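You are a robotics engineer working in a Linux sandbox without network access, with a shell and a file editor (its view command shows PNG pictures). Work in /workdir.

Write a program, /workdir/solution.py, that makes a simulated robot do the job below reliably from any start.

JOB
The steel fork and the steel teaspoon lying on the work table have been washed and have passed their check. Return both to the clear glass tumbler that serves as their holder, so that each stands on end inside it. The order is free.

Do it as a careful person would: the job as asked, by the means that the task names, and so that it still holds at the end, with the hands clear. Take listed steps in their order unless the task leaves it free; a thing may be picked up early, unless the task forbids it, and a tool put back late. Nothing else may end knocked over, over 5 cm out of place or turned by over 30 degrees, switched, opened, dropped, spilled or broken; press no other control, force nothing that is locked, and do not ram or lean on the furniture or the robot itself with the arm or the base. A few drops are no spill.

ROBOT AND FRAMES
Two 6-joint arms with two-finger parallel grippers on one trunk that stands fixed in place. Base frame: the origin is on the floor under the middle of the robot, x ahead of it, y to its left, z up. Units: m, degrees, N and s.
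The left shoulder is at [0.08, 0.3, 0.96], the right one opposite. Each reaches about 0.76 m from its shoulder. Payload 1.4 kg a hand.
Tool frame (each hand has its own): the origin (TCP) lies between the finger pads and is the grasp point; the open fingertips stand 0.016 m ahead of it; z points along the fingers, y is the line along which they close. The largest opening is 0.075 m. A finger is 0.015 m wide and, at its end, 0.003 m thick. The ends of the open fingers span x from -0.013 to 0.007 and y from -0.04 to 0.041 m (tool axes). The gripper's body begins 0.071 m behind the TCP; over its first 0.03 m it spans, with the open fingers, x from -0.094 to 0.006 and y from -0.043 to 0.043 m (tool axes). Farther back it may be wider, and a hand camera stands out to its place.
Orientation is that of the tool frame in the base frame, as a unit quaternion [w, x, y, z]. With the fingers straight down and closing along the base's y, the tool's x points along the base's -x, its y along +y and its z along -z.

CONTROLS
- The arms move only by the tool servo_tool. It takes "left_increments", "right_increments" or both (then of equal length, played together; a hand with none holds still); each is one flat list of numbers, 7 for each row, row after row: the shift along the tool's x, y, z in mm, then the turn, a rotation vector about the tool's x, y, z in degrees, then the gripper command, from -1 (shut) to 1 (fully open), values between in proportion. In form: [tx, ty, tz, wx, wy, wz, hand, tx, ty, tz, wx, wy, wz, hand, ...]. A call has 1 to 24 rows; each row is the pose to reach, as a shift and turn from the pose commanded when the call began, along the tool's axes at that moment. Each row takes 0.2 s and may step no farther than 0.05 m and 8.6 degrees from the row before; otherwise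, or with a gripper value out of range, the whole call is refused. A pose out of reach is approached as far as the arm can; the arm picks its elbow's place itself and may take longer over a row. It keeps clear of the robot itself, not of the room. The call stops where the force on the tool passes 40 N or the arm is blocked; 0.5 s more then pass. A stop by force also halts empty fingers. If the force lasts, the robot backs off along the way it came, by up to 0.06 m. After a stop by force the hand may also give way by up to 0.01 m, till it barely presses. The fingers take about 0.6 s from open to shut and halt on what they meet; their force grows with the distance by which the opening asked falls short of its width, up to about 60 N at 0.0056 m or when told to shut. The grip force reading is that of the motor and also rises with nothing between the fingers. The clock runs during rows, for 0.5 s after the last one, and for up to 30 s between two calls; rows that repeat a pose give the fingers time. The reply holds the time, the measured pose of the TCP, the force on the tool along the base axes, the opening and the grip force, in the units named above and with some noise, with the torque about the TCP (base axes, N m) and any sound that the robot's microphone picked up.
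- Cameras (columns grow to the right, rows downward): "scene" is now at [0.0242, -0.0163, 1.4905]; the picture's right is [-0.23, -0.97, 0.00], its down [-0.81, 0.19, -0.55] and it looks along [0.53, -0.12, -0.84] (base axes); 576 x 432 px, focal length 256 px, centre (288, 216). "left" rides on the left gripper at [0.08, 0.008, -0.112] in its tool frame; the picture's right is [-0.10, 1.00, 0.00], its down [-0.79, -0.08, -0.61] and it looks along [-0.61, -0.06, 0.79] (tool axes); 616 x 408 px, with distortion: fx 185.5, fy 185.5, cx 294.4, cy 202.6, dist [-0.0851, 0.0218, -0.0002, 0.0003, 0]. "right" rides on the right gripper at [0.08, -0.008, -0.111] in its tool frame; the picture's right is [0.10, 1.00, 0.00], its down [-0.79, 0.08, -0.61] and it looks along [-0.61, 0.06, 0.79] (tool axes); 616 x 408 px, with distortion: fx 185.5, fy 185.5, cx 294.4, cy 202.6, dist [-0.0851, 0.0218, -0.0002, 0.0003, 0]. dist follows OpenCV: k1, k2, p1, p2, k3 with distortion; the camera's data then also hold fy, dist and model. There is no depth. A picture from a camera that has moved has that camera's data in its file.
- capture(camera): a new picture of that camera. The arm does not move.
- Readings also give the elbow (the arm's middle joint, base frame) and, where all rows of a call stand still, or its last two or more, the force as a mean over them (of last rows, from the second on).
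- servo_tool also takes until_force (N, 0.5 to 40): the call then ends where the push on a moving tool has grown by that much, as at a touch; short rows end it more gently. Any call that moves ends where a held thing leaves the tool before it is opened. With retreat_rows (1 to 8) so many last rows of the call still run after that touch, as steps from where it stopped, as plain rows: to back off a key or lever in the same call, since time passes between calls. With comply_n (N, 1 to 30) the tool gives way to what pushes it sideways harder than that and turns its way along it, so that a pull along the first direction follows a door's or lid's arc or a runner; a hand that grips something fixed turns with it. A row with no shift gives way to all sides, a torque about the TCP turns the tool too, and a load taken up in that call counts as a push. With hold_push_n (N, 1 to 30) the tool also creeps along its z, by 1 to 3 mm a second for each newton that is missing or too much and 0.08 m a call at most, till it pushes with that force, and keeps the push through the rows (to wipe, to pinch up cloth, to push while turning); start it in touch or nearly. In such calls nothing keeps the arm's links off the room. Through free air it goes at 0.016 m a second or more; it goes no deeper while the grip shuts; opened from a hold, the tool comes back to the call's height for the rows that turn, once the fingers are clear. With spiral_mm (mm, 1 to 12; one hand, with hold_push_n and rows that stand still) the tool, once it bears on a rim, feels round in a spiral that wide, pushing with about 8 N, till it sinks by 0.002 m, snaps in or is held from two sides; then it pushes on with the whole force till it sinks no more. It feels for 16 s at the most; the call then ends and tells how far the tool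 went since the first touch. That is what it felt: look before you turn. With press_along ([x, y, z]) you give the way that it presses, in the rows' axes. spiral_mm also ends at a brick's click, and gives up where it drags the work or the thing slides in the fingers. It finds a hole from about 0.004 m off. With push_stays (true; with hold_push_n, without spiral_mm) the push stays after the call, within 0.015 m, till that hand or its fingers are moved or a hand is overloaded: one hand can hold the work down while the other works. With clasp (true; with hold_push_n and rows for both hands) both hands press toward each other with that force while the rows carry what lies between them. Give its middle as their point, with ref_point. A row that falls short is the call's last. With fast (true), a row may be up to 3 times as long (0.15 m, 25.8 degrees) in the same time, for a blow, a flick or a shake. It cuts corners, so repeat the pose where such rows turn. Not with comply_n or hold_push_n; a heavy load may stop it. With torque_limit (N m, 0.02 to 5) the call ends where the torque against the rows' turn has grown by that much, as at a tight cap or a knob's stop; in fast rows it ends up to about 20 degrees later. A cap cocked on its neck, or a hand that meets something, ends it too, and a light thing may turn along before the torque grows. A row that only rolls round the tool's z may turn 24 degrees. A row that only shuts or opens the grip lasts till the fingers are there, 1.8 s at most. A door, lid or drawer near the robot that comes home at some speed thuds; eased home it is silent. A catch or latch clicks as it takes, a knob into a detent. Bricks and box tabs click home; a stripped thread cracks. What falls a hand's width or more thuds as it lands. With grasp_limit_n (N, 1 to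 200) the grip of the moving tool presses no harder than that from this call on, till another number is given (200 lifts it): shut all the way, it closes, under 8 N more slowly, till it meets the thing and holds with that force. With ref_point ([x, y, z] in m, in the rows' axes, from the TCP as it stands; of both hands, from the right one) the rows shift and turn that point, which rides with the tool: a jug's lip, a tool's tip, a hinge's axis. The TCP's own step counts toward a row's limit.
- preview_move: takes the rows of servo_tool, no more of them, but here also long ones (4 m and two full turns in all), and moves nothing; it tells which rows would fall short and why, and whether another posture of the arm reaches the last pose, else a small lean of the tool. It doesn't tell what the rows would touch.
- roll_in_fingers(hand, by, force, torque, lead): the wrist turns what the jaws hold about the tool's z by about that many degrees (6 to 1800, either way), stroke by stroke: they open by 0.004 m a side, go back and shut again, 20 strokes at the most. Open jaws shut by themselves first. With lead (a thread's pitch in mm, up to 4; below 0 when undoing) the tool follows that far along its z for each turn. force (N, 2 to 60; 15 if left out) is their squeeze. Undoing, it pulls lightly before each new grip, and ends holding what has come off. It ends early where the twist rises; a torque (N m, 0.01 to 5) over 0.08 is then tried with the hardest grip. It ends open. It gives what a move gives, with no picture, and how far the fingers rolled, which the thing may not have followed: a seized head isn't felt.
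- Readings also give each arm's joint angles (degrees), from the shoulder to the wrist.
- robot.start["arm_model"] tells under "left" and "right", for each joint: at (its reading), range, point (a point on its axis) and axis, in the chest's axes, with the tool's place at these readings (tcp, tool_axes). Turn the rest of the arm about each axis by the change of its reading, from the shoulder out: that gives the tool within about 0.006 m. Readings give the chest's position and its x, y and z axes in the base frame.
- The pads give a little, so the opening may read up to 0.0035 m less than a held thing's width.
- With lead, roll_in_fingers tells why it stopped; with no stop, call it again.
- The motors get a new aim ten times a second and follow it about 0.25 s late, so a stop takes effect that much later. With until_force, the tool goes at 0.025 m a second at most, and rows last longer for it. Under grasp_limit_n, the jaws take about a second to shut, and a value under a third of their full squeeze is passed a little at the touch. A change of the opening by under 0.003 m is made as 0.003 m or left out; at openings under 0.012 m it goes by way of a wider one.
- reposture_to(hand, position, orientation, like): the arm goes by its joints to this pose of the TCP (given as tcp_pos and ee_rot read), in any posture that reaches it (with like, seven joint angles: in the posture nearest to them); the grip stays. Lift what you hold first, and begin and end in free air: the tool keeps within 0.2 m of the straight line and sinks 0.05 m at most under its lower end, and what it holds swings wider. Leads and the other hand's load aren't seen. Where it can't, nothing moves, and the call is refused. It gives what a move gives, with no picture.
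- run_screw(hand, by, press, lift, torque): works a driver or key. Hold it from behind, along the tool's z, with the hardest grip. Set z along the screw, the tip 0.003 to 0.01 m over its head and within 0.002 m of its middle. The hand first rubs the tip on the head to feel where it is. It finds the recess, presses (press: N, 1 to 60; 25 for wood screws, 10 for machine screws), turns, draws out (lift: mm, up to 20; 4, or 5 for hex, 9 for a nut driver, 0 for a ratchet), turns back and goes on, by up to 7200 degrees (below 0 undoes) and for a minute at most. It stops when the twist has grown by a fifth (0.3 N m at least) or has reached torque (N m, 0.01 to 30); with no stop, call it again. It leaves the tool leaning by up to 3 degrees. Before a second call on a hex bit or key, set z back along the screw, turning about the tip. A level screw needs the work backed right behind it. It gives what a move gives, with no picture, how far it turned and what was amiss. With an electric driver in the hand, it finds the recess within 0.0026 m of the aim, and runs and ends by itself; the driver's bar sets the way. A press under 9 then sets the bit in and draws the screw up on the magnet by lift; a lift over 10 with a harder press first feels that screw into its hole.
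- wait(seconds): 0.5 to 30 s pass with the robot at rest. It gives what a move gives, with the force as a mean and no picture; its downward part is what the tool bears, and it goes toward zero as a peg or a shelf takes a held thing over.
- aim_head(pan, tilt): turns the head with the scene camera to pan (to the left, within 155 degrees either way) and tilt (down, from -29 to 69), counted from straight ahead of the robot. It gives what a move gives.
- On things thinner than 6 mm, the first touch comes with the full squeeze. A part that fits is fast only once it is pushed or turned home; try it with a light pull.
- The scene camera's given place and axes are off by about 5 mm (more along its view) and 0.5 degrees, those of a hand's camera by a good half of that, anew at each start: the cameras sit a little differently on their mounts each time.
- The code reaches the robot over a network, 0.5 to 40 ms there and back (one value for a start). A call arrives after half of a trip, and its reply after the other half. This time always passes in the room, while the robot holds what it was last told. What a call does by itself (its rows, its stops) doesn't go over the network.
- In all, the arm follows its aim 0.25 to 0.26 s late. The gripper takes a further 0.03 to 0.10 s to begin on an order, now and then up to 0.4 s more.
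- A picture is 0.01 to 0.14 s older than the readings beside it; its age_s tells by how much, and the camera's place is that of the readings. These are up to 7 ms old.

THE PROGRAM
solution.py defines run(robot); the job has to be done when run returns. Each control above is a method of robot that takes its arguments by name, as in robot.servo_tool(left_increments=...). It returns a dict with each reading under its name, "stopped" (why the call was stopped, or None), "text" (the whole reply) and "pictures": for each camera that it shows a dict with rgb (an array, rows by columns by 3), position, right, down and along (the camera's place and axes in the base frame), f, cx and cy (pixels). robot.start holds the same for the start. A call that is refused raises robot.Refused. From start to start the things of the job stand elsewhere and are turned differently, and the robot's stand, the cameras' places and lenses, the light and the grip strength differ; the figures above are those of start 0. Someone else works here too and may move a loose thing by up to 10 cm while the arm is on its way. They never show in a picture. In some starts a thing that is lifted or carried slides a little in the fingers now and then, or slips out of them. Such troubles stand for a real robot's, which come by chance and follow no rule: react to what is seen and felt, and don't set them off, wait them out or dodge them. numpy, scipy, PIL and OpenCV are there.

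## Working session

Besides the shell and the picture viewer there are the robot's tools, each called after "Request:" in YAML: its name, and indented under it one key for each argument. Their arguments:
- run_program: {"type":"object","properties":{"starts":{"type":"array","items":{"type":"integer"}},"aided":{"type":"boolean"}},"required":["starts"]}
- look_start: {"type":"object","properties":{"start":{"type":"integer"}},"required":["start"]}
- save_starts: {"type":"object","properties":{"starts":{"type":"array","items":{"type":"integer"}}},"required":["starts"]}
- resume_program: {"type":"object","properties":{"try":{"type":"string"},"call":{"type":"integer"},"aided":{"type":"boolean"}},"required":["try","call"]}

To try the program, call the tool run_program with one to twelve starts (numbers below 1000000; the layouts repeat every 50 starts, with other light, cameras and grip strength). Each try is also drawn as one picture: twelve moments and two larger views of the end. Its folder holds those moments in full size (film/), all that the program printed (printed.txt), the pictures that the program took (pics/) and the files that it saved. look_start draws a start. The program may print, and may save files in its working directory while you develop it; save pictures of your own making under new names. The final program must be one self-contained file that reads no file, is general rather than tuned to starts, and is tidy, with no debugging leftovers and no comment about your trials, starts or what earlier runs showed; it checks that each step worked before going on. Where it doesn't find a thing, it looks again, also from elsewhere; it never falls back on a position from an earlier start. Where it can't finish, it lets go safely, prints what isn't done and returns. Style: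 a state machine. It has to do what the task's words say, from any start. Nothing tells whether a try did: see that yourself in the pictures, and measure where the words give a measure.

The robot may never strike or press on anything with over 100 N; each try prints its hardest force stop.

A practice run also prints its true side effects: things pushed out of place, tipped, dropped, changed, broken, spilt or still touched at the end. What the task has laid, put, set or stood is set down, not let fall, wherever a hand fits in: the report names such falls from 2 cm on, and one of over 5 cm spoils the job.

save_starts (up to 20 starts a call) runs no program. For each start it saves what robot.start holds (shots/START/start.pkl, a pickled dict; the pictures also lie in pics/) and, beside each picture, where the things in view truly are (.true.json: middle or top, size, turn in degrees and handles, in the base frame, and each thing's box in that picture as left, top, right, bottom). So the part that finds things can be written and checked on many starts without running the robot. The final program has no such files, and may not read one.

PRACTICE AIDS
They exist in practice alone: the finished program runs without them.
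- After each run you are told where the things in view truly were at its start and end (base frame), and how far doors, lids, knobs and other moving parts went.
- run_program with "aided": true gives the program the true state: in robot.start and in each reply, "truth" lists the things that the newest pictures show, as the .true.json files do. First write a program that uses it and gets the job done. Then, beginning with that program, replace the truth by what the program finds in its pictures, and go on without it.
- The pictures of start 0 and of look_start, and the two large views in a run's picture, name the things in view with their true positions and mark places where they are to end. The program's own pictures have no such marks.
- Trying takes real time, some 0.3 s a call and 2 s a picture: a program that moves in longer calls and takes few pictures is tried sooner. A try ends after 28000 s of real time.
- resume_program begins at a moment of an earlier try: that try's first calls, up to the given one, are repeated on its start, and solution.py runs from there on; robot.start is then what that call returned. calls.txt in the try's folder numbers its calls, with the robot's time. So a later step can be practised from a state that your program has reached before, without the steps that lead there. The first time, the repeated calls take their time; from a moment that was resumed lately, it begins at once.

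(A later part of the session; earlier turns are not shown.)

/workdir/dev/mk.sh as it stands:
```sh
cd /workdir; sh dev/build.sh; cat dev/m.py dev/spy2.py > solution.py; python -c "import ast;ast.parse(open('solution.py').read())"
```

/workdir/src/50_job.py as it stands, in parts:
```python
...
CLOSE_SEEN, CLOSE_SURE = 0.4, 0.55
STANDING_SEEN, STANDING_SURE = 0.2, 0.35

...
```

```bash
cd /workdir && cat src/40_plan.py
```

```text
# ---------------------------------------------------------------- planning

HOVER = 0.032           # height over a grasp from which the hand looks, and to which it lifts
GRASP_OPENING = 0.03
RIM_GAP = 0.03          # height of the hanging head over the rim while it is aimed
EXTRA_MOVE_COST = 3.0
FAILURE_COST = 0.6
AWKWARD = 6.0           # cost of a grasp above which rarer ones are considered too


@dataclass
class Obstacles:
    """What a hand has to keep off: the table, the glass and some spheres (x, y, z, radius)."""
    glass: np.ndarray
    spheres: list

    def off_things(self, points, radii):
        gap = np.ones(points.shape[:-1])
        if self.glass is not None:
            out = flat_distance(points, self.glass) - RIM_RADIUS - 0.002
            up = points[..., 2] - RIM_Z
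            gap = np.where((out > 0) & (up > 0), np.hypot(out, up), np.maximum(out, up))
        for sphere in self.spheres:
            gap = np.minimum(gap, np.linalg.norm(points - sphere[:3], axis=-1) - sphere[3])
        return (gap - radii).min(-1)

    @staticmethod
    def off_table(points, radii):
        return (points[..., 2] - TABLE_Z - radii).min(-1)


def spheres_around(points, radius):
    return np.c_[points, np.broadcast_to(radius, len(points))]


def find_path(hand, goal_joints, obstacles, load=None):
    """The shortest of a family of arched joint paths that keeps clear."""
    body = HAND_SPHERES if load is None else np.r_[HAND_SPHERES, load]
    start = hand.joints_for(hand.commanded)[0]
    arches = np.zeros((140, 6))
    arches[:, 1:4] = np.transpose(grid([0, -4, -8, -14, -22, -32, -45], [0, -12, 12, -25, 25],
                                       [0, -15, 15, -35])) * DEG

    def paths(arch, count):
        t = np.linspace(0, 1, count)[:, None]
        joints = start + (goal_joints - start) * t * t * (3 - 2 * t)
        return np.clip(joints + arch[..., None, :] * np.sin(math.pi * t),
                       np.minimum(JOINT_LOW, start), np.maximum(JOINT_HIGH, start))

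    poses = hand.forward(paths(arches, 40))
    points = poses.place(body[:, :3])
    travelled = np.linalg.norm(np.diff(points, axis=1), axis=-1).mean(-1).cumsum(-1)
    travelled = np.pad(travelled, ((0, 0), (1, 0)))
    cost, blocked = travelled[:, -1].copy(), False
    for gap, margin in ((obstacles.off_table(points, body[:, 3]), 0.035),
                        (obstacles.off_things(points, body[:, 3]), 0.04)):
        wanted = np.minimum(margin, np.minimum(
            gap[:, :1] + 0.2 * travelled, gap[:, -1:] + 0.2 * (travelled[:, -1:] - travelled)))
        lack = (wanted - gap).max(-1)
        cost += 30 * np.maximum(lack, 0)
        blocked = blocked | (lack > 0.022)
    if blocked.all():
        raise Setback(f"there is no clear way for the {hand.name} hand")
    return paths(arches[np.argmin(np.where(blocked, np.inf, cost))], 200)


@dataclass
class Grasp:
    """A pinch across the handle.

    `tool` is the tool's pose in the piece's frame with the fingertips on the table.
    """
    hand: Hand
    station: float
    tool: Pose
    awkwardness: float

    @classmethod
    def of(cls, hand, shape, station, tilt, bank, camera_side=1, skew=0.0):
        """Tilt turns the fingers to the camera's side, bank round the handle, skew off its line."""
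        axes = (turn_about("z", skew) @ np.diag([camera_side, -camera_side, -1.0])
                @ turn_about("x", bank) @ turn_about("y", tilt))
        depth = (shape.height(station) - FINGER_HALF_WIDTH * abs(axes[2, 0])) / -axes[2, 2]
        tcp = shape.points(station) + (depth - FINGER_REACH) * axes[:, 2]
        awkwardness = ((bank / (18 * DEG)) ** 2 + (tilt / (35 * DEG)) ** 2
                       + (skew / (20 * DEG)) ** 2 + 0.2 * (camera_side < 0))
        return cls(hand, station, Pose(tcp, axes), awkwardness)

    @property
    def open_dip(self):
        """How much lower than when shut the lower of the open fingertips reaches."""
        return abs(self.tool.R[2, 1]) * (GRASP_OPENING - 0.006) / 2

    def likeness(self, other):
        """1 for the same grasp, falling to 0 for quite another."""
        angle = np.linalg.norm(rotation_vector(self.tool.R.T @ other.tool.R))
        alike = self.hand is other.hand and self.station == other.station
        return alike * math.exp(-(angle / (10 * DEG)) ** 2)

    def cost(self, places, obstacles, margin):
        """The cost of this grasp for each place of the piece; infinite where it cannot be."""
        poses = places @ self.tool
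        spare = np.minimum(self.hand.spare_reach(poses),
                           self.hand.spare_reach(poses.moved(HOVER * UP)))
        cost = np.full(len(spare), np.inf)
        near = spare > margin
        points = poses[near].place(HAND_SPHERES[:, :3])
        room = obstacles.off_things(points, HAND_SPHERES[:, 3])
        over = obstacles.off_table(points[:, FINGERTIPS:], HAND_SPHERES[FINGERTIPS:, 3])
        cost[near] = np.where(
            (room > 0.004 + margin) & (over > 0.005),
            self.awkwardness + np.exp(-spare[near] / 0.006) + 4 * np.exp(-room / 0.012), np.inf)
        return cost


@dataclass
class Hold:
    """A piece in a hand.

    `piece` is its frame in the tool's; `give` is the tool's true frame in that of its reading.
    """
    hand: Hand
    shape: Shape
    station: float
    piece: Pose
    give: Pose

    @property
    def frame(self):
        """The piece in the frame of the tool's reading; half the droop was there at the grasp."""
        droop = rotation_vector(self.give.R)[1]
        return self.give @ Pose(np.zeros(3), turn_about("y", -droop / 2)) @ self.piece

    def points(self, points):
        return self.frame.place(points)

    def spheres(self):
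        station = np.linspace(0, self.shape.length, 9)
        spine = self.points(self.shape.points(station))
        return spheres_around(spine, self.shape.width(station) / 3)


@dataclass
class Insertion:
    """The tool's poses with the head over the glass, just in it, and on its floor."""
    above: Pose
    entered: Pose
    inside: Pose
    cost: float


def plan_insertion(hold, glass, standing):
    """How to stand a held piece in the glass; None if that is out of reach.

    It is to lean away from the hand, face up, which is the steepest way for it to come to rest.
    `standing` holds the spines of the pieces that are already there, counted from the rim's middle.
    """
    hand, shape = hold.hand, hold.shape
    outline = hold.points(shape.outline().reshape(-1, 3))
    tip, balance = hold.points(shape.points([0, shape.carry_at]))
    azimuth = azimuth_of(glass - hand.base)
    pitch, ahead, aside = grid(np.arange(-24, 52, 2) * DEG, spread(0.021, 0.003),
                               spread(0.012, 0.006))
    spots = glass + ahead[:, None] * level(azimuth) + aside[:, None] * level(azimuth + math.pi / 2)
    axes = aimed(azimuth, pitch)

    inside = Pose(spots - axes @ tip, axes).moved((GLASS_FLOOR_Z + 0.001 - RIM_Z) * UP)
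    lowest = inside.place(hold.give.place(HAND_SPHERES[:, :3]))[..., 2] - HAND_SPHERES[:, 3]
    drop = np.maximum.reduce([RIM_Z + 0.006 - lowest[:, :4].min(-1),
                              TABLE_Z + 0.014 - lowest.min(-1), 0 * pitch])
    inside = inside.moved(drop[:, None] * UP)
    points = inside.place(outline)
    to_wall = BORE_RADIUS - flat_distance(points, glass)
    head_room = np.where(points[..., 2] < RIM_Z - 0.035, to_wall, 1).min(-1)
    rim_room = np.where(points[..., 2] < RIM_Z + 0.004, to_wall, 1).min(-1)
    lean = np.arcsin(axes @ unit(balance - tip) @ level(azimuth))
    spare = hand.spare_reach(inside)
    cost = ((drop / 0.006) ** 2 + 3 * np.exp(-head_room / 0.005) + ((rim_room - 0.007) / 0.016) ** 2
            + ((lean - 19 * DEG) / (9 * DEG)) ** 2 + (aside / 0.02) ** 2
            + 2 * np.exp(-spare / 0.004))
    for spine in standing:      # go down where the other piece is lowest
        cost += (((spots - glass) @ level(azimuth_of(spine[-1] - spine[0])) + 0.022) / 0.011) ** 2
    cost[(drop > 0.018) | (head_room < 0.005) | (rim_room < 0.003) | (spare < 0.001)] = np.inf
    best = np.argmin(cost)

    above = Pose(spots - axes @ tip, axes).moved(RIM_GAP * UP)
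    entered = above.moved(-(RIM_GAP + 0.022) * UP)
    points = entered.place(outline)
    to_wall = BORE_RADIUS - flat_distance(points, glass)
    tip_room = to_wall[:, :3].min(-1)
    head_room = np.where(points[..., 2] < RIM_Z + 0.004, to_wall, 1).min(-1)
    spare = np.minimum(hand.spare_reach(above), hand.spare_reach(entered))
    entry_cost = (((pitch - pitch[best]) / (20 * DEG)) ** 2 + 20 * np.exp(-tip_room / 0.005)
                  + 5 * np.exp(-head_room / 0.005) + 2 * np.exp(-spare / 0.004))
    for spine, share in itertools.product(standing, (0, 0.15)):      # and past its handle
        tips = (1 - share) * points[:, :3] + share * inside[best].place(outline[:3])
        past = np.linalg.norm(tips[:, :, None] - glass - spine, axis=-1).min((1, 2))
        entry_cost += 4 * np.exp(-past / 0.005)
    entry_cost[(spare < 0.003) | (np.minimum(tip_room, head_room) < 0.006)] = np.inf
    entry = np.argmin(entry_cost)
    total = cost[best] + entry_cost[entry]
    return Insertion(above[entry], entered[entry], inside[best], total) if total < np.inf else None


def stand_grasps(hand, shape, glass, standing, reserve):
    """Grasps from which this hand can stand the piece in the glass, with that step's cost.

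    Grasps that would not do with the glass farther off by `reserve` cost much more.
    """
    away = level(azimuth_of(glass - hand.base))
    for tilt in np.arange(-20, 27, 6.5) * DEG:
        grasps = [Grasp.of(hand, shape, shape.stand_at, tilt, bank * DEG) for bank in (0, -8, 8)]
        hold = Hold(hand, shape, shape.stand_at, grasps[0].tool.inverse(), IDENTITY)
        for penalty, share in enumerate((1, 0.5, 0, -1)):
            insertion = plan_insertion(hold, glass + share * reserve * away, standing)
            if insertion:
                for grasp, extra in zip(grasps, (0, 1, 1)):
                    yield grasp, insertion.cost + extra + 20 * penalty
                break


def carry_grasps(hands, shape, shifts, tilts, skews):
    """Grasps for carrying the piece level; tilts and skews are in degrees."""
    return [Grasp.of(hand, shape, shape.carry_at + shift, tilt * DEG, bank * DEG, side, skew * DEG)
            for hand, side, shift, tilt, bank, skew
            in itertools.product(hands, (1, -1), shifts, tilts, spread(50, 10), skews)]


def plan_grasp(finals, hands, shape, place, lay_places, obstacles, failed):
    """The next grasp on the cheapest way to the glass, by up to two moves on the table.

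    `finals` are the grasps for standing the piece up, with their costs; grasps like those that
    have `failed` cost more.  Returns the grasp and the place at which to lay the piece (None:
    stand it in the glass), or None if no hand can get at the piece.
    """
    def cost_here(grasp):
        return (grasp.cost(place[None], obstacles, 0.001)[0]
                + FAILURE_COST * sum(map(grasp.likeness, failed)))

    direct = [cost_here(grasp) + rest for grasp, rest in finals]
    best_cost, best = min(direct), (finals[int(np.argmin(direct))][0], None)
    if best_cost < min(rest for _, rest in finals) + EXTRA_MOVE_COST:
        return best

    carries = carry_grasps(hands, shape, [0], (-40, -30, -20, -10, 0, 12, 24), [0])
    if min(map(cost_here, carries)) > AWKWARD:
        far_reaching = carry_grasps(hands, shape, (-0.02, 0, 0.016), range(-60, 50, 10),
                                    (0, -28, 28))
        carries += sorted(far_reaching, key=cost_here)[:40]
    laying = np.array([grasp.cost(lay_places, obstacles, 0.002) for grasp in carries])
    to_go = np.min([grasp.cost(lay_places, obstacles, 0.007) + rest for grasp, rest in finals], 0)
    onward = (laying + to_go).min(1, keepdims=True, initial=np.inf)
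    to_go = np.minimum(to_go, (laying + onward).min(0) + EXTRA_MOVE_COST + 0.5)
    twist = np.abs(azimuth_of(lay_places.R[:, :, 0] @ place.R))
    to_go += 2 * flat_distance(lay_places.p, place.p) + 0.15 * twist
    for grasp, costs in zip(carries, laying + to_go):
        cost = cost_here(grasp) + costs.min(initial=np.inf) + EXTRA_MOVE_COST
        if cost < best_cost:
            best_cost, best = cost, (grasp, lay_places[np.argmin(costs)])
    return best if best_cost < np.inf else None


def plan_vantage(hand, target, distance, elevation, above, aside):
    """A pose from which the hand's camera sees a target from about this distance and elevation.

    The target then lies about `above` the way that the fingers point and `aside` to its left.
    """
    farther, flatter, raised, swing = grid(np.arange(0, 0.45, 0.01), np.arange(0, 0.65, 0.05),
                                           np.arange(0, 8, 3.5) * DEG, spread(40, 10) * DEG)
    azimuth, elevation = azimuth_of(target - hand.base) + swing, elevation * (1 - flatter)
    axes = aimed(azimuth, elevation + above - raised)
    eye = target - (distance + farther)[:, None] * aimed(azimuth + aside, elevation)[..., 2]
    poses = Pose(eye - axes @ CAMERA_IN_TOOL, axes)
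    cost = ((farther / 0.05) ** 2 + (flatter / 0.25) ** 2 + (raised / (7 * DEG)) ** 2
            + (swing / (22 * DEG)) ** 2)
    cost[hand.spare_reach(poses) < 0.004] = np.inf
    if cost.min() == np.inf:
        raise Setback(f"the {hand.name} hand cannot get a view of the glass")
    return poses[np.argmin(cost)]
```

```bash
cd /workdir && cat src/20_vision.py; cat dev/sum2.sh; cat dev/spy2.py
```

```text
# ---------------------------------------------------------------- vision

class View:
    """A picture with its camera's pose and lens."""

    def __init__(self, picture):
        self.rgb = picture["rgb"].astype(np.float32) + 8
        axes = Rotation.from_matrix(np.c_[picture["right"], picture["down"], picture["along"]])
        self.pose = Pose(np.array(picture["position"], float), axes.as_matrix())
        self.focal = np.array([picture["f"], picture.get("fy", picture["f"])])
        self.centre = np.array([picture["cx"], picture["cy"]]) - 0.5
        self.radial = picture.get("dist", (0.0, 0.0))[:2]
        self.visible = np.ones(self.rgb.shape[:2], np.uint8)

    def pixels(self, points):
        local = (points - self.pose.p) @ self.pose.R
        flat = local[..., :2] / np.maximum(local[..., 2:], 0.005)
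        square = flat[..., :1] ** 2 + flat[..., 1:] ** 2
        bend = 1 + square * (self.radial[0] + square * self.radial[1])
        return np.clip(flat * bend * self.focal + self.centre, -2000, 2000)

    @staticmethod
    def read(image, pixels):
        """The image's values at these pixels; zero outside it."""
        flat = pixels.reshape(-1, 2).astype(np.float32)
        block = np.pad(flat, ((0, 1024 - len(flat) % 1024), (0, 0))).reshape(-1, 1024, 2)
        values = cv2.remap(image, block, None, cv2.INTER_LINEAR).reshape(-1, *image.shape[2:])
        return values[:len(flat)].reshape(pixels.shape[:-1] + image.shape[2:])

    def sample(self, image, points):
        return self.read(image, self.pixels(points))

    def scale(self, point):
        """Pixels per metre at this point."""
        return self.focal[0] / np.linalg.norm(point - self.pose.p)

    def silhouette(self, points):
        """A mask of the convex body with these corners, and of a little around it."""
        mask = np.zeros_like(self.visible)
        cv2.fillConvexPoly(mask, cv2.convexHull(self.pixels(points).round().astype(np.int32)), 1)
        return cv2.dilate(mask, disc(6))

    def hide_gripper(self, hand):
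        parts = [[(x, side * (hand.gap / 2 + y), z) for x, y, z in FINGER_CORNERS]
                 for side in (1, -1)]
        for corners in parts + [PALM_CORNERS]:
            self.visible &= 1 - self.silhouette(hand.pose.place(np.array(corners)))


def disc(diameter):
    size = 2 * round(diameter / 2) + 1
    return cv2.getStructuringElement(cv2.MORPH_ELLIPSE, (size, size))


def blurred(image, sigma):
    return cv2.GaussianBlur(image, (0, 0), sigma)


def small_patches(mask, size):
    """Those connected parts of a mask that are smaller than a square of this size."""
    _, labels, stats, _ = cv2.connectedComponentsWithStats(mask, connectivity=4)
    return (stats[:, cv2.CC_STAT_AREA] < size ** 2)[labels] & (mask > 0)


def climb(score, seeds, steps, climbers=16):
    """Improve the best of the seeds (rows of parameters); returns the winner and its score."""
    values = np.concatenate([score(part) for part in np.array_split(seeds, len(seeds) // 2000 + 1)])
    points = seeds[np.argsort(-values)[:climbers]]
    moves = np.transpose(grid(*[(0, -1, 1)] * len(steps))) * steps
    for size in (1, 1, 1, 1, 0.5, 0.5, 0.5, 0.25, 0.25):
        trials = points[:, None] + size * moves
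        values = score(trials.reshape(-1, len(steps))).reshape(len(points), -1)
        points = trials[np.arange(len(points)), values.argmax(1)]
    return points[values.max(1).argmax()], values.max()


def table_spots(centre, half_x, half_y, step):
    x, y = grid(spread(half_x, step), spread(half_y, step))
    return np.c_[centre[0] + x, centre[1] + y, np.full(len(x), TABLE_Z)]


def ring(count, radius=RIM_RADIUS):
    return radius * level(np.arange(count) * math.tau / count)


class Tabletop:
    """Sorts a picture into bare table, glinting steel and large things that hide the table.

    Within `radius` of `centre`, most of what the picture shows has to be bare table.
    """

    def __init__(self, view, centre, radius):
        self.view = view
        self.scale = scale = view.scale(centre)
        spots = table_spots(centre, radius, radius, 0.01)
        spots = spots[view.sample(view.visible, spots) > 0]
        if len(spots) < 10:
            raise Setback("the table is out of view")
        light = np.log(view.rgb)
        shade = blurred(light, 0.0006 * scale + 0.1)
        shade -= np.median(view.sample(shade, spots), 0)
        bare = (np.ptp(shade, axis=-1) < 0.12) & (np.abs(shade[..., 1]) < 0.35) & (view.visible > 0)
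        for _ in range(2):
            weight = bare.astype(np.float32)
            ground = (blurred(shade * weight[..., None], 0.016 * scale)
                      / (blurred(weight, 0.016 * scale)[..., None] + 1e-4))
            contrast = np.abs(shade - ground).max(-1)
            bare &= contrast < 0.1

        close = scale > 600
        plain = ((contrast < 0.2) | (view.visible == 0)).astype(np.uint8)
        clutter = (plain == 0) | small_patches(plain, 0.12 * scale)
        covered = cv2.morphologyEx(clutter.astype(np.uint8), cv2.MORPH_OPEN,
                                   disc((0.09 if close else 0.05) * scale))
        brim = view.pixels(centre) - view.pixels(centre - TABLE_THICKNESS * UP)
        covered |= cv2.warpAffine(covered, np.c_[np.eye(2), brim], covered.shape[::-1])
        self.table = view.visible & (1 - cv2.dilate(covered, disc(4)))
        self.unexplained = view.visible.copy()

        if close:       # fine detail tells even pale steel from its shadow
            detail = blurred(np.abs(blurred(light, 0.7) - blurred(light, 1.4)).max(-1), 0.8) + 0.001
            floor = np.maximum(1.6 * np.median(view.sample(detail, spots)),
                               0.08 * cv2.dilate(detail, disc(12)))
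            self.steel = np.clip(np.log(detail / floor) / 1.4, 0, 1)
            smooth = (self.steel < 0.5) | (view.visible == 0)
            self.steel[small_patches(smooth.astype(np.uint8), 0.04 * scale)] = 1
            self.halo = 0.001 + 5 / scale
        else:
            detail = cv2.morphologyEx(shade, cv2.MORPH_GRADIENT, disc(2)).max(-1)
            self.steel = np.tanh(np.maximum(detail - 0.04, 0) / 0.2
                                 + np.maximum(contrast - 0.25, 0) / 0.4)
            self.halo = 0.001 + 2.5 / scale

    def fit(self, shape, poses_of, seeds, steps, known, doubt=lambda rows: 0):
        """The best of the poses that `poses_of` makes from rows of parameters, and its score.

        A pose scores, up to 1, by steel within its outline and none just around it.
        """
        station = np.linspace(0.001, shape.length - 0.001, round(shape.length / 0.004))[:, None]
        half = shape.width(station) / 2
        inside = shape.points(station, half * [-0.95, -0.3, 0.3, 0.95]).reshape(-1, 3)
        beside = shape.points(station, (half + self.halo) * [-1, 1]).reshape(-1, 3)
        past = self.halo * np.array([[1], [1.5], [2.5]])
        ends = np.r_[-past, shape.length + past]
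        beyond = shape.points(ends, shape.width(ends) * [-0.3, 0, 0.3]).reshape(-1, 3)
        steel = self.steel * known
        signs = np.dstack([(steel - np.float32(0.3) * known) / 0.7, np.ones_like(steel)])

        def score(rows):
            poses = poses_of(rows)
            filled, in_picture = self.view.sample(signs, poses.place(inside)).mean(-2).T
            spilt = (self.view.sample(steel, poses.place(beside)).mean(-1)
                     + 0.3 * self.view.sample(steel, poses.place(beyond)).mean(-1))
            return (filled - spilt) / np.maximum(in_picture, 0.7) - doubt(rows)

        spine = shape.points(np.linspace(0.006, shape.length - 0.006, 10))
        along = self.view.sample(cv2.dilate(steel, disc(0.004 * self.scale)),
                                 poses_of(seeds).place(spine)).mean(-1)
        best, value = climb(score, seeds[np.argsort(doubt(seeds) - along)[:4000]], steps)
        return poses_of(best[None])[0], value

    def find_lying(self, shape, spots):
        """The best fit of a lying piece with its middle near one of the spots."""
        known = self.table & self.unexplained
        marks = self.view.sample(cv2.dilate(self.steel * known, disc(2)), spots)
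        index, heading = grid(np.argsort(-marks)[:2000], np.arange(0, 360, 6) * DEG)
        return self.fit(shape, lambda rows: lying(*rows.T), np.c_[spots[index, :2], heading],
                        [0.002, 0.002, 1.5 * DEG], known)

    def find_near(self, shape, place, height_felt):
        """The best fit near a place; the wrist's give makes the table seem raised and sloping."""
        def poses_of(rows):
            twist, slope = rows[:, 3:].T
            return place @ Pose(rows[:, :3], turn_about("z", twist) @ turn_about("y", slope))

        def doubt(rows):
            along, _, rise, twist, slope = rows.T
            return ((along / 0.15) ** 2 + (rise / (0.02 if height_felt else 0.08)) ** 2
                    + 0.25 * (np.cos(twist) < 0) + (slope / (30 * DEG)) ** 2)

        if height_felt:
            seeds = grid(spread(0.024, 0.004), spread(0.016, 0.002), [0.0],
                         spread(8, 2) * DEG, spread(6, 3) * DEG)
        else:
            seeds = grid(spread(0.042, 0.007), spread(0.042, 0.003), [-0.003, 0.004, 0.012, 0.022],
                         np.r_[spread(12, 3), 180 + spread(12, 3)] * DEG, [0.0])
        return self.fit(shape, poses_of, np.transpose(seeds),
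                        [0.003, 0.0015, 0.003, 1.2 * DEG, 1.5 * DEG], self.table, doubt)

    def find_standing(self, shape, glass):
        """The best fit of a piece with its head on the glass's floor and its handle on the rim."""
        tip, rest = shape.points(np.array([0.0, 0.09]))
        chord = turn_about("y", math.atan2(tip[2] - rest[2], 0.09))

        def poses_of(rows):
            x, y, bearing, spin = rows.T
            foot = np.c_[glass[0] + x, glass[1] + y, np.full(len(x), GLASS_FLOOR_Z)]
            down = unit(foot - glass - (BORE_RADIUS - 0.002) * level(bearing))
            axes = (turn_about("z", azimuth_of(down)) @ turn_about("y", -np.arcsin(down[:, 2]))
                    @ turn_about("x", spin) @ chord)
            return Pose(foot - axes @ tip, axes)

        seeds = np.transpose(grid(spread(0.03, 0.006), spread(0.03, 0.006),
                                  np.arange(0, 360, 10) * DEG, np.arange(0, 360, 45) * DEG))
        rim = self.view.pixels(glass + ring(48)).round().astype(np.int32)
        known = self.unexplained.copy()
        cv2.polylines(known, [rim], True, 0, round(self.halo * self.scale))
        return self.fit(shape, poses_of, seeds[np.hypot(*seeds.T[:2]) < 0.031],
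                        [0.002, 0.002, 3 * DEG, 12 * DEG], known,
                        doubt=lambda rows: (np.hypot(*rows.T[:2]) / 0.04) ** 12)

    def room(self, points):
        """How far each point is from the table's edge and from large things on it."""
        step = 0.005
        x, y = np.meshgrid(np.arange(0, 1, step), np.arange(-0.6, 0.6, step))
        table = self.view.sample(self.table, np.stack([x, y, np.full(x.shape, TABLE_Z)], -1))
        distances = step * cv2.distanceTransform(table, cv2.DIST_L2, 5)
        return View.read(distances, (points[..., :2] + [0, 0.6]) / step)

    def explain(self, shape, pose):
        """Keep a piece that has been recognised from being taken for the other one."""
        outline = pose.place(shape.outline().reshape(-1, 3))
        for first in range(0, len(outline) - 3, 6):
            self.unexplained &= 1 - self.view.silhouette(outline[first:first + 9])

    def leave_out(self, glass):
        """Keep the glass from being taken for something that lies on the table."""
        rim = glass + ring(16)
        self.table &= 1 - self.view.silhouette(np.r_[rim, rim + (TABLE_Z - RIM_Z) * UP])


def rim_scorer(view, width):
    """A function that tells, up to 1, how much of each ring shows as a thin dark line."""
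    light = blurred(np.log(view.rgb[..., :2].mean(-1)), 0.6)

    def score(rings):
        pixels = view.pixels(rings)
        tangent = np.roll(pixels, 1, -2) - np.roll(pixels, -1, -2)
        across = width * unit(tangent[..., ::-1] * [1, -1] + 1e-9)
        line, one, other = (view.read(light, pixels + side * across) for side in (0, 1, -1))
        depth = np.minimum(one, other) - line
        return np.tanh(np.maximum(depth, -0.01) / 0.08).mean(-1)

    return score


def find_rim(view, spots):
    """The middle of the rim that fits best over one of the spots, and its score."""
    score, circle = rim_scorer(view, 2.0), ring(32)
    best, value = climb(lambda rows: score(np.insert(rows, 2, RIM_Z, 1)[:, None] + circle),
                        spots[:, :2], [0.0015, 0.0015])
    return np.r_[best, RIM_Z], value


def sight_rim(view, tool, glass):
    """Fit the rim in a hand's picture, allowing for the give in its wrist.

    Returns the tool's true pose in the frame of its reading, the rim's middle and the score.
    """
    score, circle = rim_scorer(view, 2.5), ring(48)
    away = unit((glass - view.pose.p) * [1, 1, 0])

    def unpack(rows):
        give = turn(rows[:, :3])
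        return Pose(WRIST_PIVOT - give @ WRIST_PIVOT, give), glass + rows[:, 3:] * away

    def rate(rows):
        give, middle = unpack(rows)
        seen = (tool @ give.inverse() @ tool.inverse()).place(middle[:, None] + circle)
        return score(seen) - (rows[:, 3] / 0.12) ** 2

    seeds = np.transpose(grid(spread(7.8, 0.6) * DEG, spread(9, 0.3) * DEG, [0.0],
                              spread(0.036, 0.012)))
    best, value = climb(rate, seeds, [0.2 * DEG, 0.15 * DEG, 0.8 * DEG, 0.003])
    give, middle = unpack(best[None])
    return give[0], middle[0], value
for d in "$@"; do python - "$d" <<'Q'
import re,sys
d=sys.argv[1]; t=open(d+'/trace.txt').read()
f=lambda p: re.findall(p,t)
print(d[5:],'near',' '.join(x[1:] for x in f(r'find_near \w+ (\S+)')),'| rim',' '.join(x[1:] for x in f(r'sight_rim (\S+)')),'| rel',[(g,e.split(),z) for g,e,z in f(r'release call \d+ t \d+ gap (\S+) true-model\S+ \[(.*?)\] z \[(\S+),')].__repr__().replace("'",''),'| scouts',len(f('\nscout')),'| stand',' '.join(x for x in f(r'find_standing \w+ (\S+)')[-3:]))
Q
done
import pickle, time
np.set_printoptions(precision=3,suppress=True,linewidth=200)
TR=None
def tr(*a): print(*a,file=TR,flush=True)
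def mm(v): return (np.asarray(v)*1000).round().astype(int)
class Spy:
    def __init__(s,robot):
        s.r=robot; s.start=robot.start; s.Refused=robot.Refused; s.log=[('start',{},robot.start)]; s.truth={}; s.note(robot.start); s.f=open('calls_log.txt','w'); s.n=0; s.t=0
    def note(s,r):
        s.t=r.get('time',getattr(s,'t',0))
        for t in r.get('truth',[]):
            if 'centre' in t: s.truth[t['name']]=t
            elif t['name']=='tumbler': s.truth['floor']=t
    def __getattr__(s,k):
        def f(**kw):
            r=getattr(s.r,k)(**kw); s.note(r); s.n+=1; s.log.append((k,kw,r))
            h='left' if 'left_increments' in kw else 'right'
            if k=='servo_tool': print(s.n,h,len(kw[h+'_increments'])//7,r['time'],r[h+'_tcp_pos'],r[h+'_wrist_force'],r[h+'_width'],r[h+'_finger_force'],r['stopped'],[(a,b) for a,b in r.items() if 'reach' in a or 'heard' in a],[(n[0],t['centre'],t['yaw'],t['tilt'],t['foot_top_z']) for n,t in s.truth.items() if n in('fork','teaspoon')],s.truth.get('floor',{}).get('top'),file=s.f,flush=True)
            else: print(s.n,k,kw,file=s.f,flush=True)
            if k=='servo_tool' and (r['stopped'] or 'heard' in r or any('reach' in a for a in r)): tr('   !!',s.n,r['stopped'],r.get('heard'),[b for a,b in r.items() if 'reach' in a])
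            return r
        return f
def _wrap(owner,name,show):
    old=getattr(owner,name) if owner else globals()[name]
    def new(*a,**k):
        t=time.time(); r=old(*a,**k); show(r,a,time.time()-t); return r
    new.__name__=name
    if owner: setattr(owner,name,new)
    else: globals()[name]=new
def run(robot):
    global TR; TR=open('trace.txt','w'); R=Spy(robot); T=R.truth; cur=['']
    def tg(): return np.r_[T['floor']['top'][:2],RIM_Z] if 'floor' in T else np.zeros(3)
    def perr(sh,pose):
        t=T.get(sh.name); c=pose.place(np.array([[0,0,0.011 if sh is FORK else 0.007]]))[0]
        return f"at {c} hd {azimuth_of(pose.R[:,0])/DEG:.0f}"+(f" err {mm(c-t['centre'])} yaw {t['yaw']} tilt {t['tilt']} z {t['foot_top_z']}" if t else '')
    for n in('find_lying','find_near','find_standing'):
        _wrap(Tabletop,n,lambda r,a,t,n=n: tr(f"      {n} {a[1].name}{'' if a[1] in PIECES else '/edge' if a[1].bends_mm else '/down'} {r[1]:.2f} {perr(a[1],r[0])}"))
    _wrap(None,'find_rim',lambda r,a,t: tr(f"      find_rim {r[1]:.2f} {mm(r[0]-tg())[:2]}"))
    _wrap(None,'sight_rim',lambda r,a,t: tr(f"      sight_rim {r[2]:.2f} give {(rotation_vector(r[0].R)/DEG).round(1)} glass {mm(r[1]-tg())[:2]}"))
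    _wrap(None,'plan_grasp',lambda r,a,t: r and tr(f"      grasp {r[0].hand.name} z {r[0].tool.R[:,2].round(2)} x {r[0].tool.R[:,0].round(2)} st {r[0].station:.3f} awk {r[0].awkwardness:.1f} lay",None if r[1] is None else (r[1].p,round(azimuth_of(r[1].R[:,0])/DEG)),f"{t:.1f}s"))
    if 'pre' in globals(): pre(R)
    J=Job(R)
    def rel():
        if J.hold is None or J.shape.name not in T: return ''
        c=J.hand.pose.place(J.hold.points(np.array([[0,0,0.011 if J.shape is FORK else 0.007]])))[0]; t=T[J.shape.name]
        a=level(azimuth_of(J.glass-J.hand.base)); e=(t['centre']-tg())-(c-J.glass)
        return f"true-model(ahead,left,up) {mm([e@a,np.cross(a,e)[2],e[2]])} z {t['foot_top_z']} tilt {t['tilt']} lag {J.hand.lag*1000:.0f}"
    look=J.look
    def look2(camera):
        h=J.hold
        R.log.append(('mark',dict(tag=cur[0],shape=J.shape and J.shape.name,glass=J.glass,scene_glass=J.glass_in_scene,hand=J.grasp and J.hand.name,station=h and h.station,piece=h and (h.piece.p,h.piece.R),
            places={k.name:(v.p,v.R) for k,v in J.places.items()},in_glass={k.name:(v.p,v.R) for k,v in J.in_glass.items()}),{}))
        tr(f"    look {camera} call {R.n+1}",rel() if cur[0]=='insert' else ''); return look(camera)
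    J.look=look2
    for name in 'rise survey scout plan approach pinch lay sight insert release recover give_up finish report'.split():
        def mk(name,old):
            def new():
                cur[0]=name; tr(f"{name} call {R.n} t {R.t:.0f}",(f"gap {J.hand.gap*1000:.1f}" if J.hold else ''),rel() if name in('insert','release') else '',f"cost {J.insertion.cost:.1f}" if name=='insert' else '')
                if name=='release': R.log.append(('mark',dict(tag='release',rd=J.hand.reading,truth=dict(T)),{}))
                try: return old()
                except Exception as e: tr('  SETBACK',repr(e)); raise
            new.__name__=name; return new
        setattr(J,name,mk(name,getattr(J,name)))
    try: J.run()
    finally:
        pickle.dump(R.log,open('log.pkl','wb')); tr('END',R.n,R.t,[(n,mm(t['centre']-tg()),t['foot_top_z'],t['tilt']) for n,t in T.items() if n in('fork','teaspoon')])
```

```bash
cd /workdir && sed -i 's/^STANDING_SEEN, STANDING_SURE = 0.2, 0.35/STANDING_SEEN, STANDING_SURE = 0.13, 0.35/' src/50_job.py && grep -n "STANDING_SEEN," src/50_job.py && sh dev/mk.sh && cat dev/ends.py dev/slips.py
```

```text
11:STANDING_SEEN, STANDING_SURE = 0.13, 0.35
import sys,glob,json,cv2,numpy as np
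sys.path.insert(0,'/workdir/dev')
from m import *
tiles=[]
for run in sys.argv[1:]:
    f=sorted(glob.glob(run+'/pics/*scene.png'))[-1]; im=cv2.imread(f); j=json.load(open(f[:-3]+'json')); j['rgb']=im[...,::-1]
    j=j if 'position' in j else {**j,**j['camera']}
    v=View(j); rim,s=find_rim(v,GLASS_SPOTS); u,w=v.pixels(rim).round().astype(int)
    t=cv2.resize(im[w-48:w+42,u-40:u+40],None,fx=4,fy=4,interpolation=cv2.INTER_CUBIC); cv2.putText(t,run.split('start')[1],(4,18),0,0.6,(0,0,255),2); tiles.append(t)
while len(tiles)%4: tiles.append(0*tiles[0])
cv2.imwrite('/workdir/dev/v.png',np.vstack([np.hstack(tiles[i:i+4]) for i in range(0,len(tiles),4)]))
import pickle,glob,sys,os,numpy as np
for run in sys.argv[1:]:
    if not os.path.exists(run+'/log.pkl'): continue
    L=[e for e in pickle.load(open(run+'/log.pkl','rb')) if e[0]!='mark']; tclose=None; T={}
    for i,(k,kw,r) in enumerate(L):
        for t in r.get('truth',[]):
            if 'centre' in t: T[t['name']]=t
        if 'grasp_limit_n' in kw: tclose=r['time']; before={n:T[n]['centre'] for n in('fork','teaspoon') if n in T}
        if k=='servo_tool' and r['stopped'] and 'left the tool' in r['stopped']:
            h='left' if 'left_increments' in kw else 'right'
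            T2=dict(T)
            for k2,_,r2 in L[i:i+12]:
                for t in r2.get('truth',[]):
                    if 'centre' in t: T2[t['name']]=t
                if k2=='capture': break
            n=max(before,key=lambda n:np.linalg.norm(np.subtract(before[n],T2[n]['centre'])))
            print(run[5:],i,n,f"{r['time']-tclose:.1f}s tcp",np.round(r[h+'_tcp_pos'],2),'from',before[n][:2],'landed',T2[n]['centre'],T2[n]['tilt'],r.get('heard'))
```

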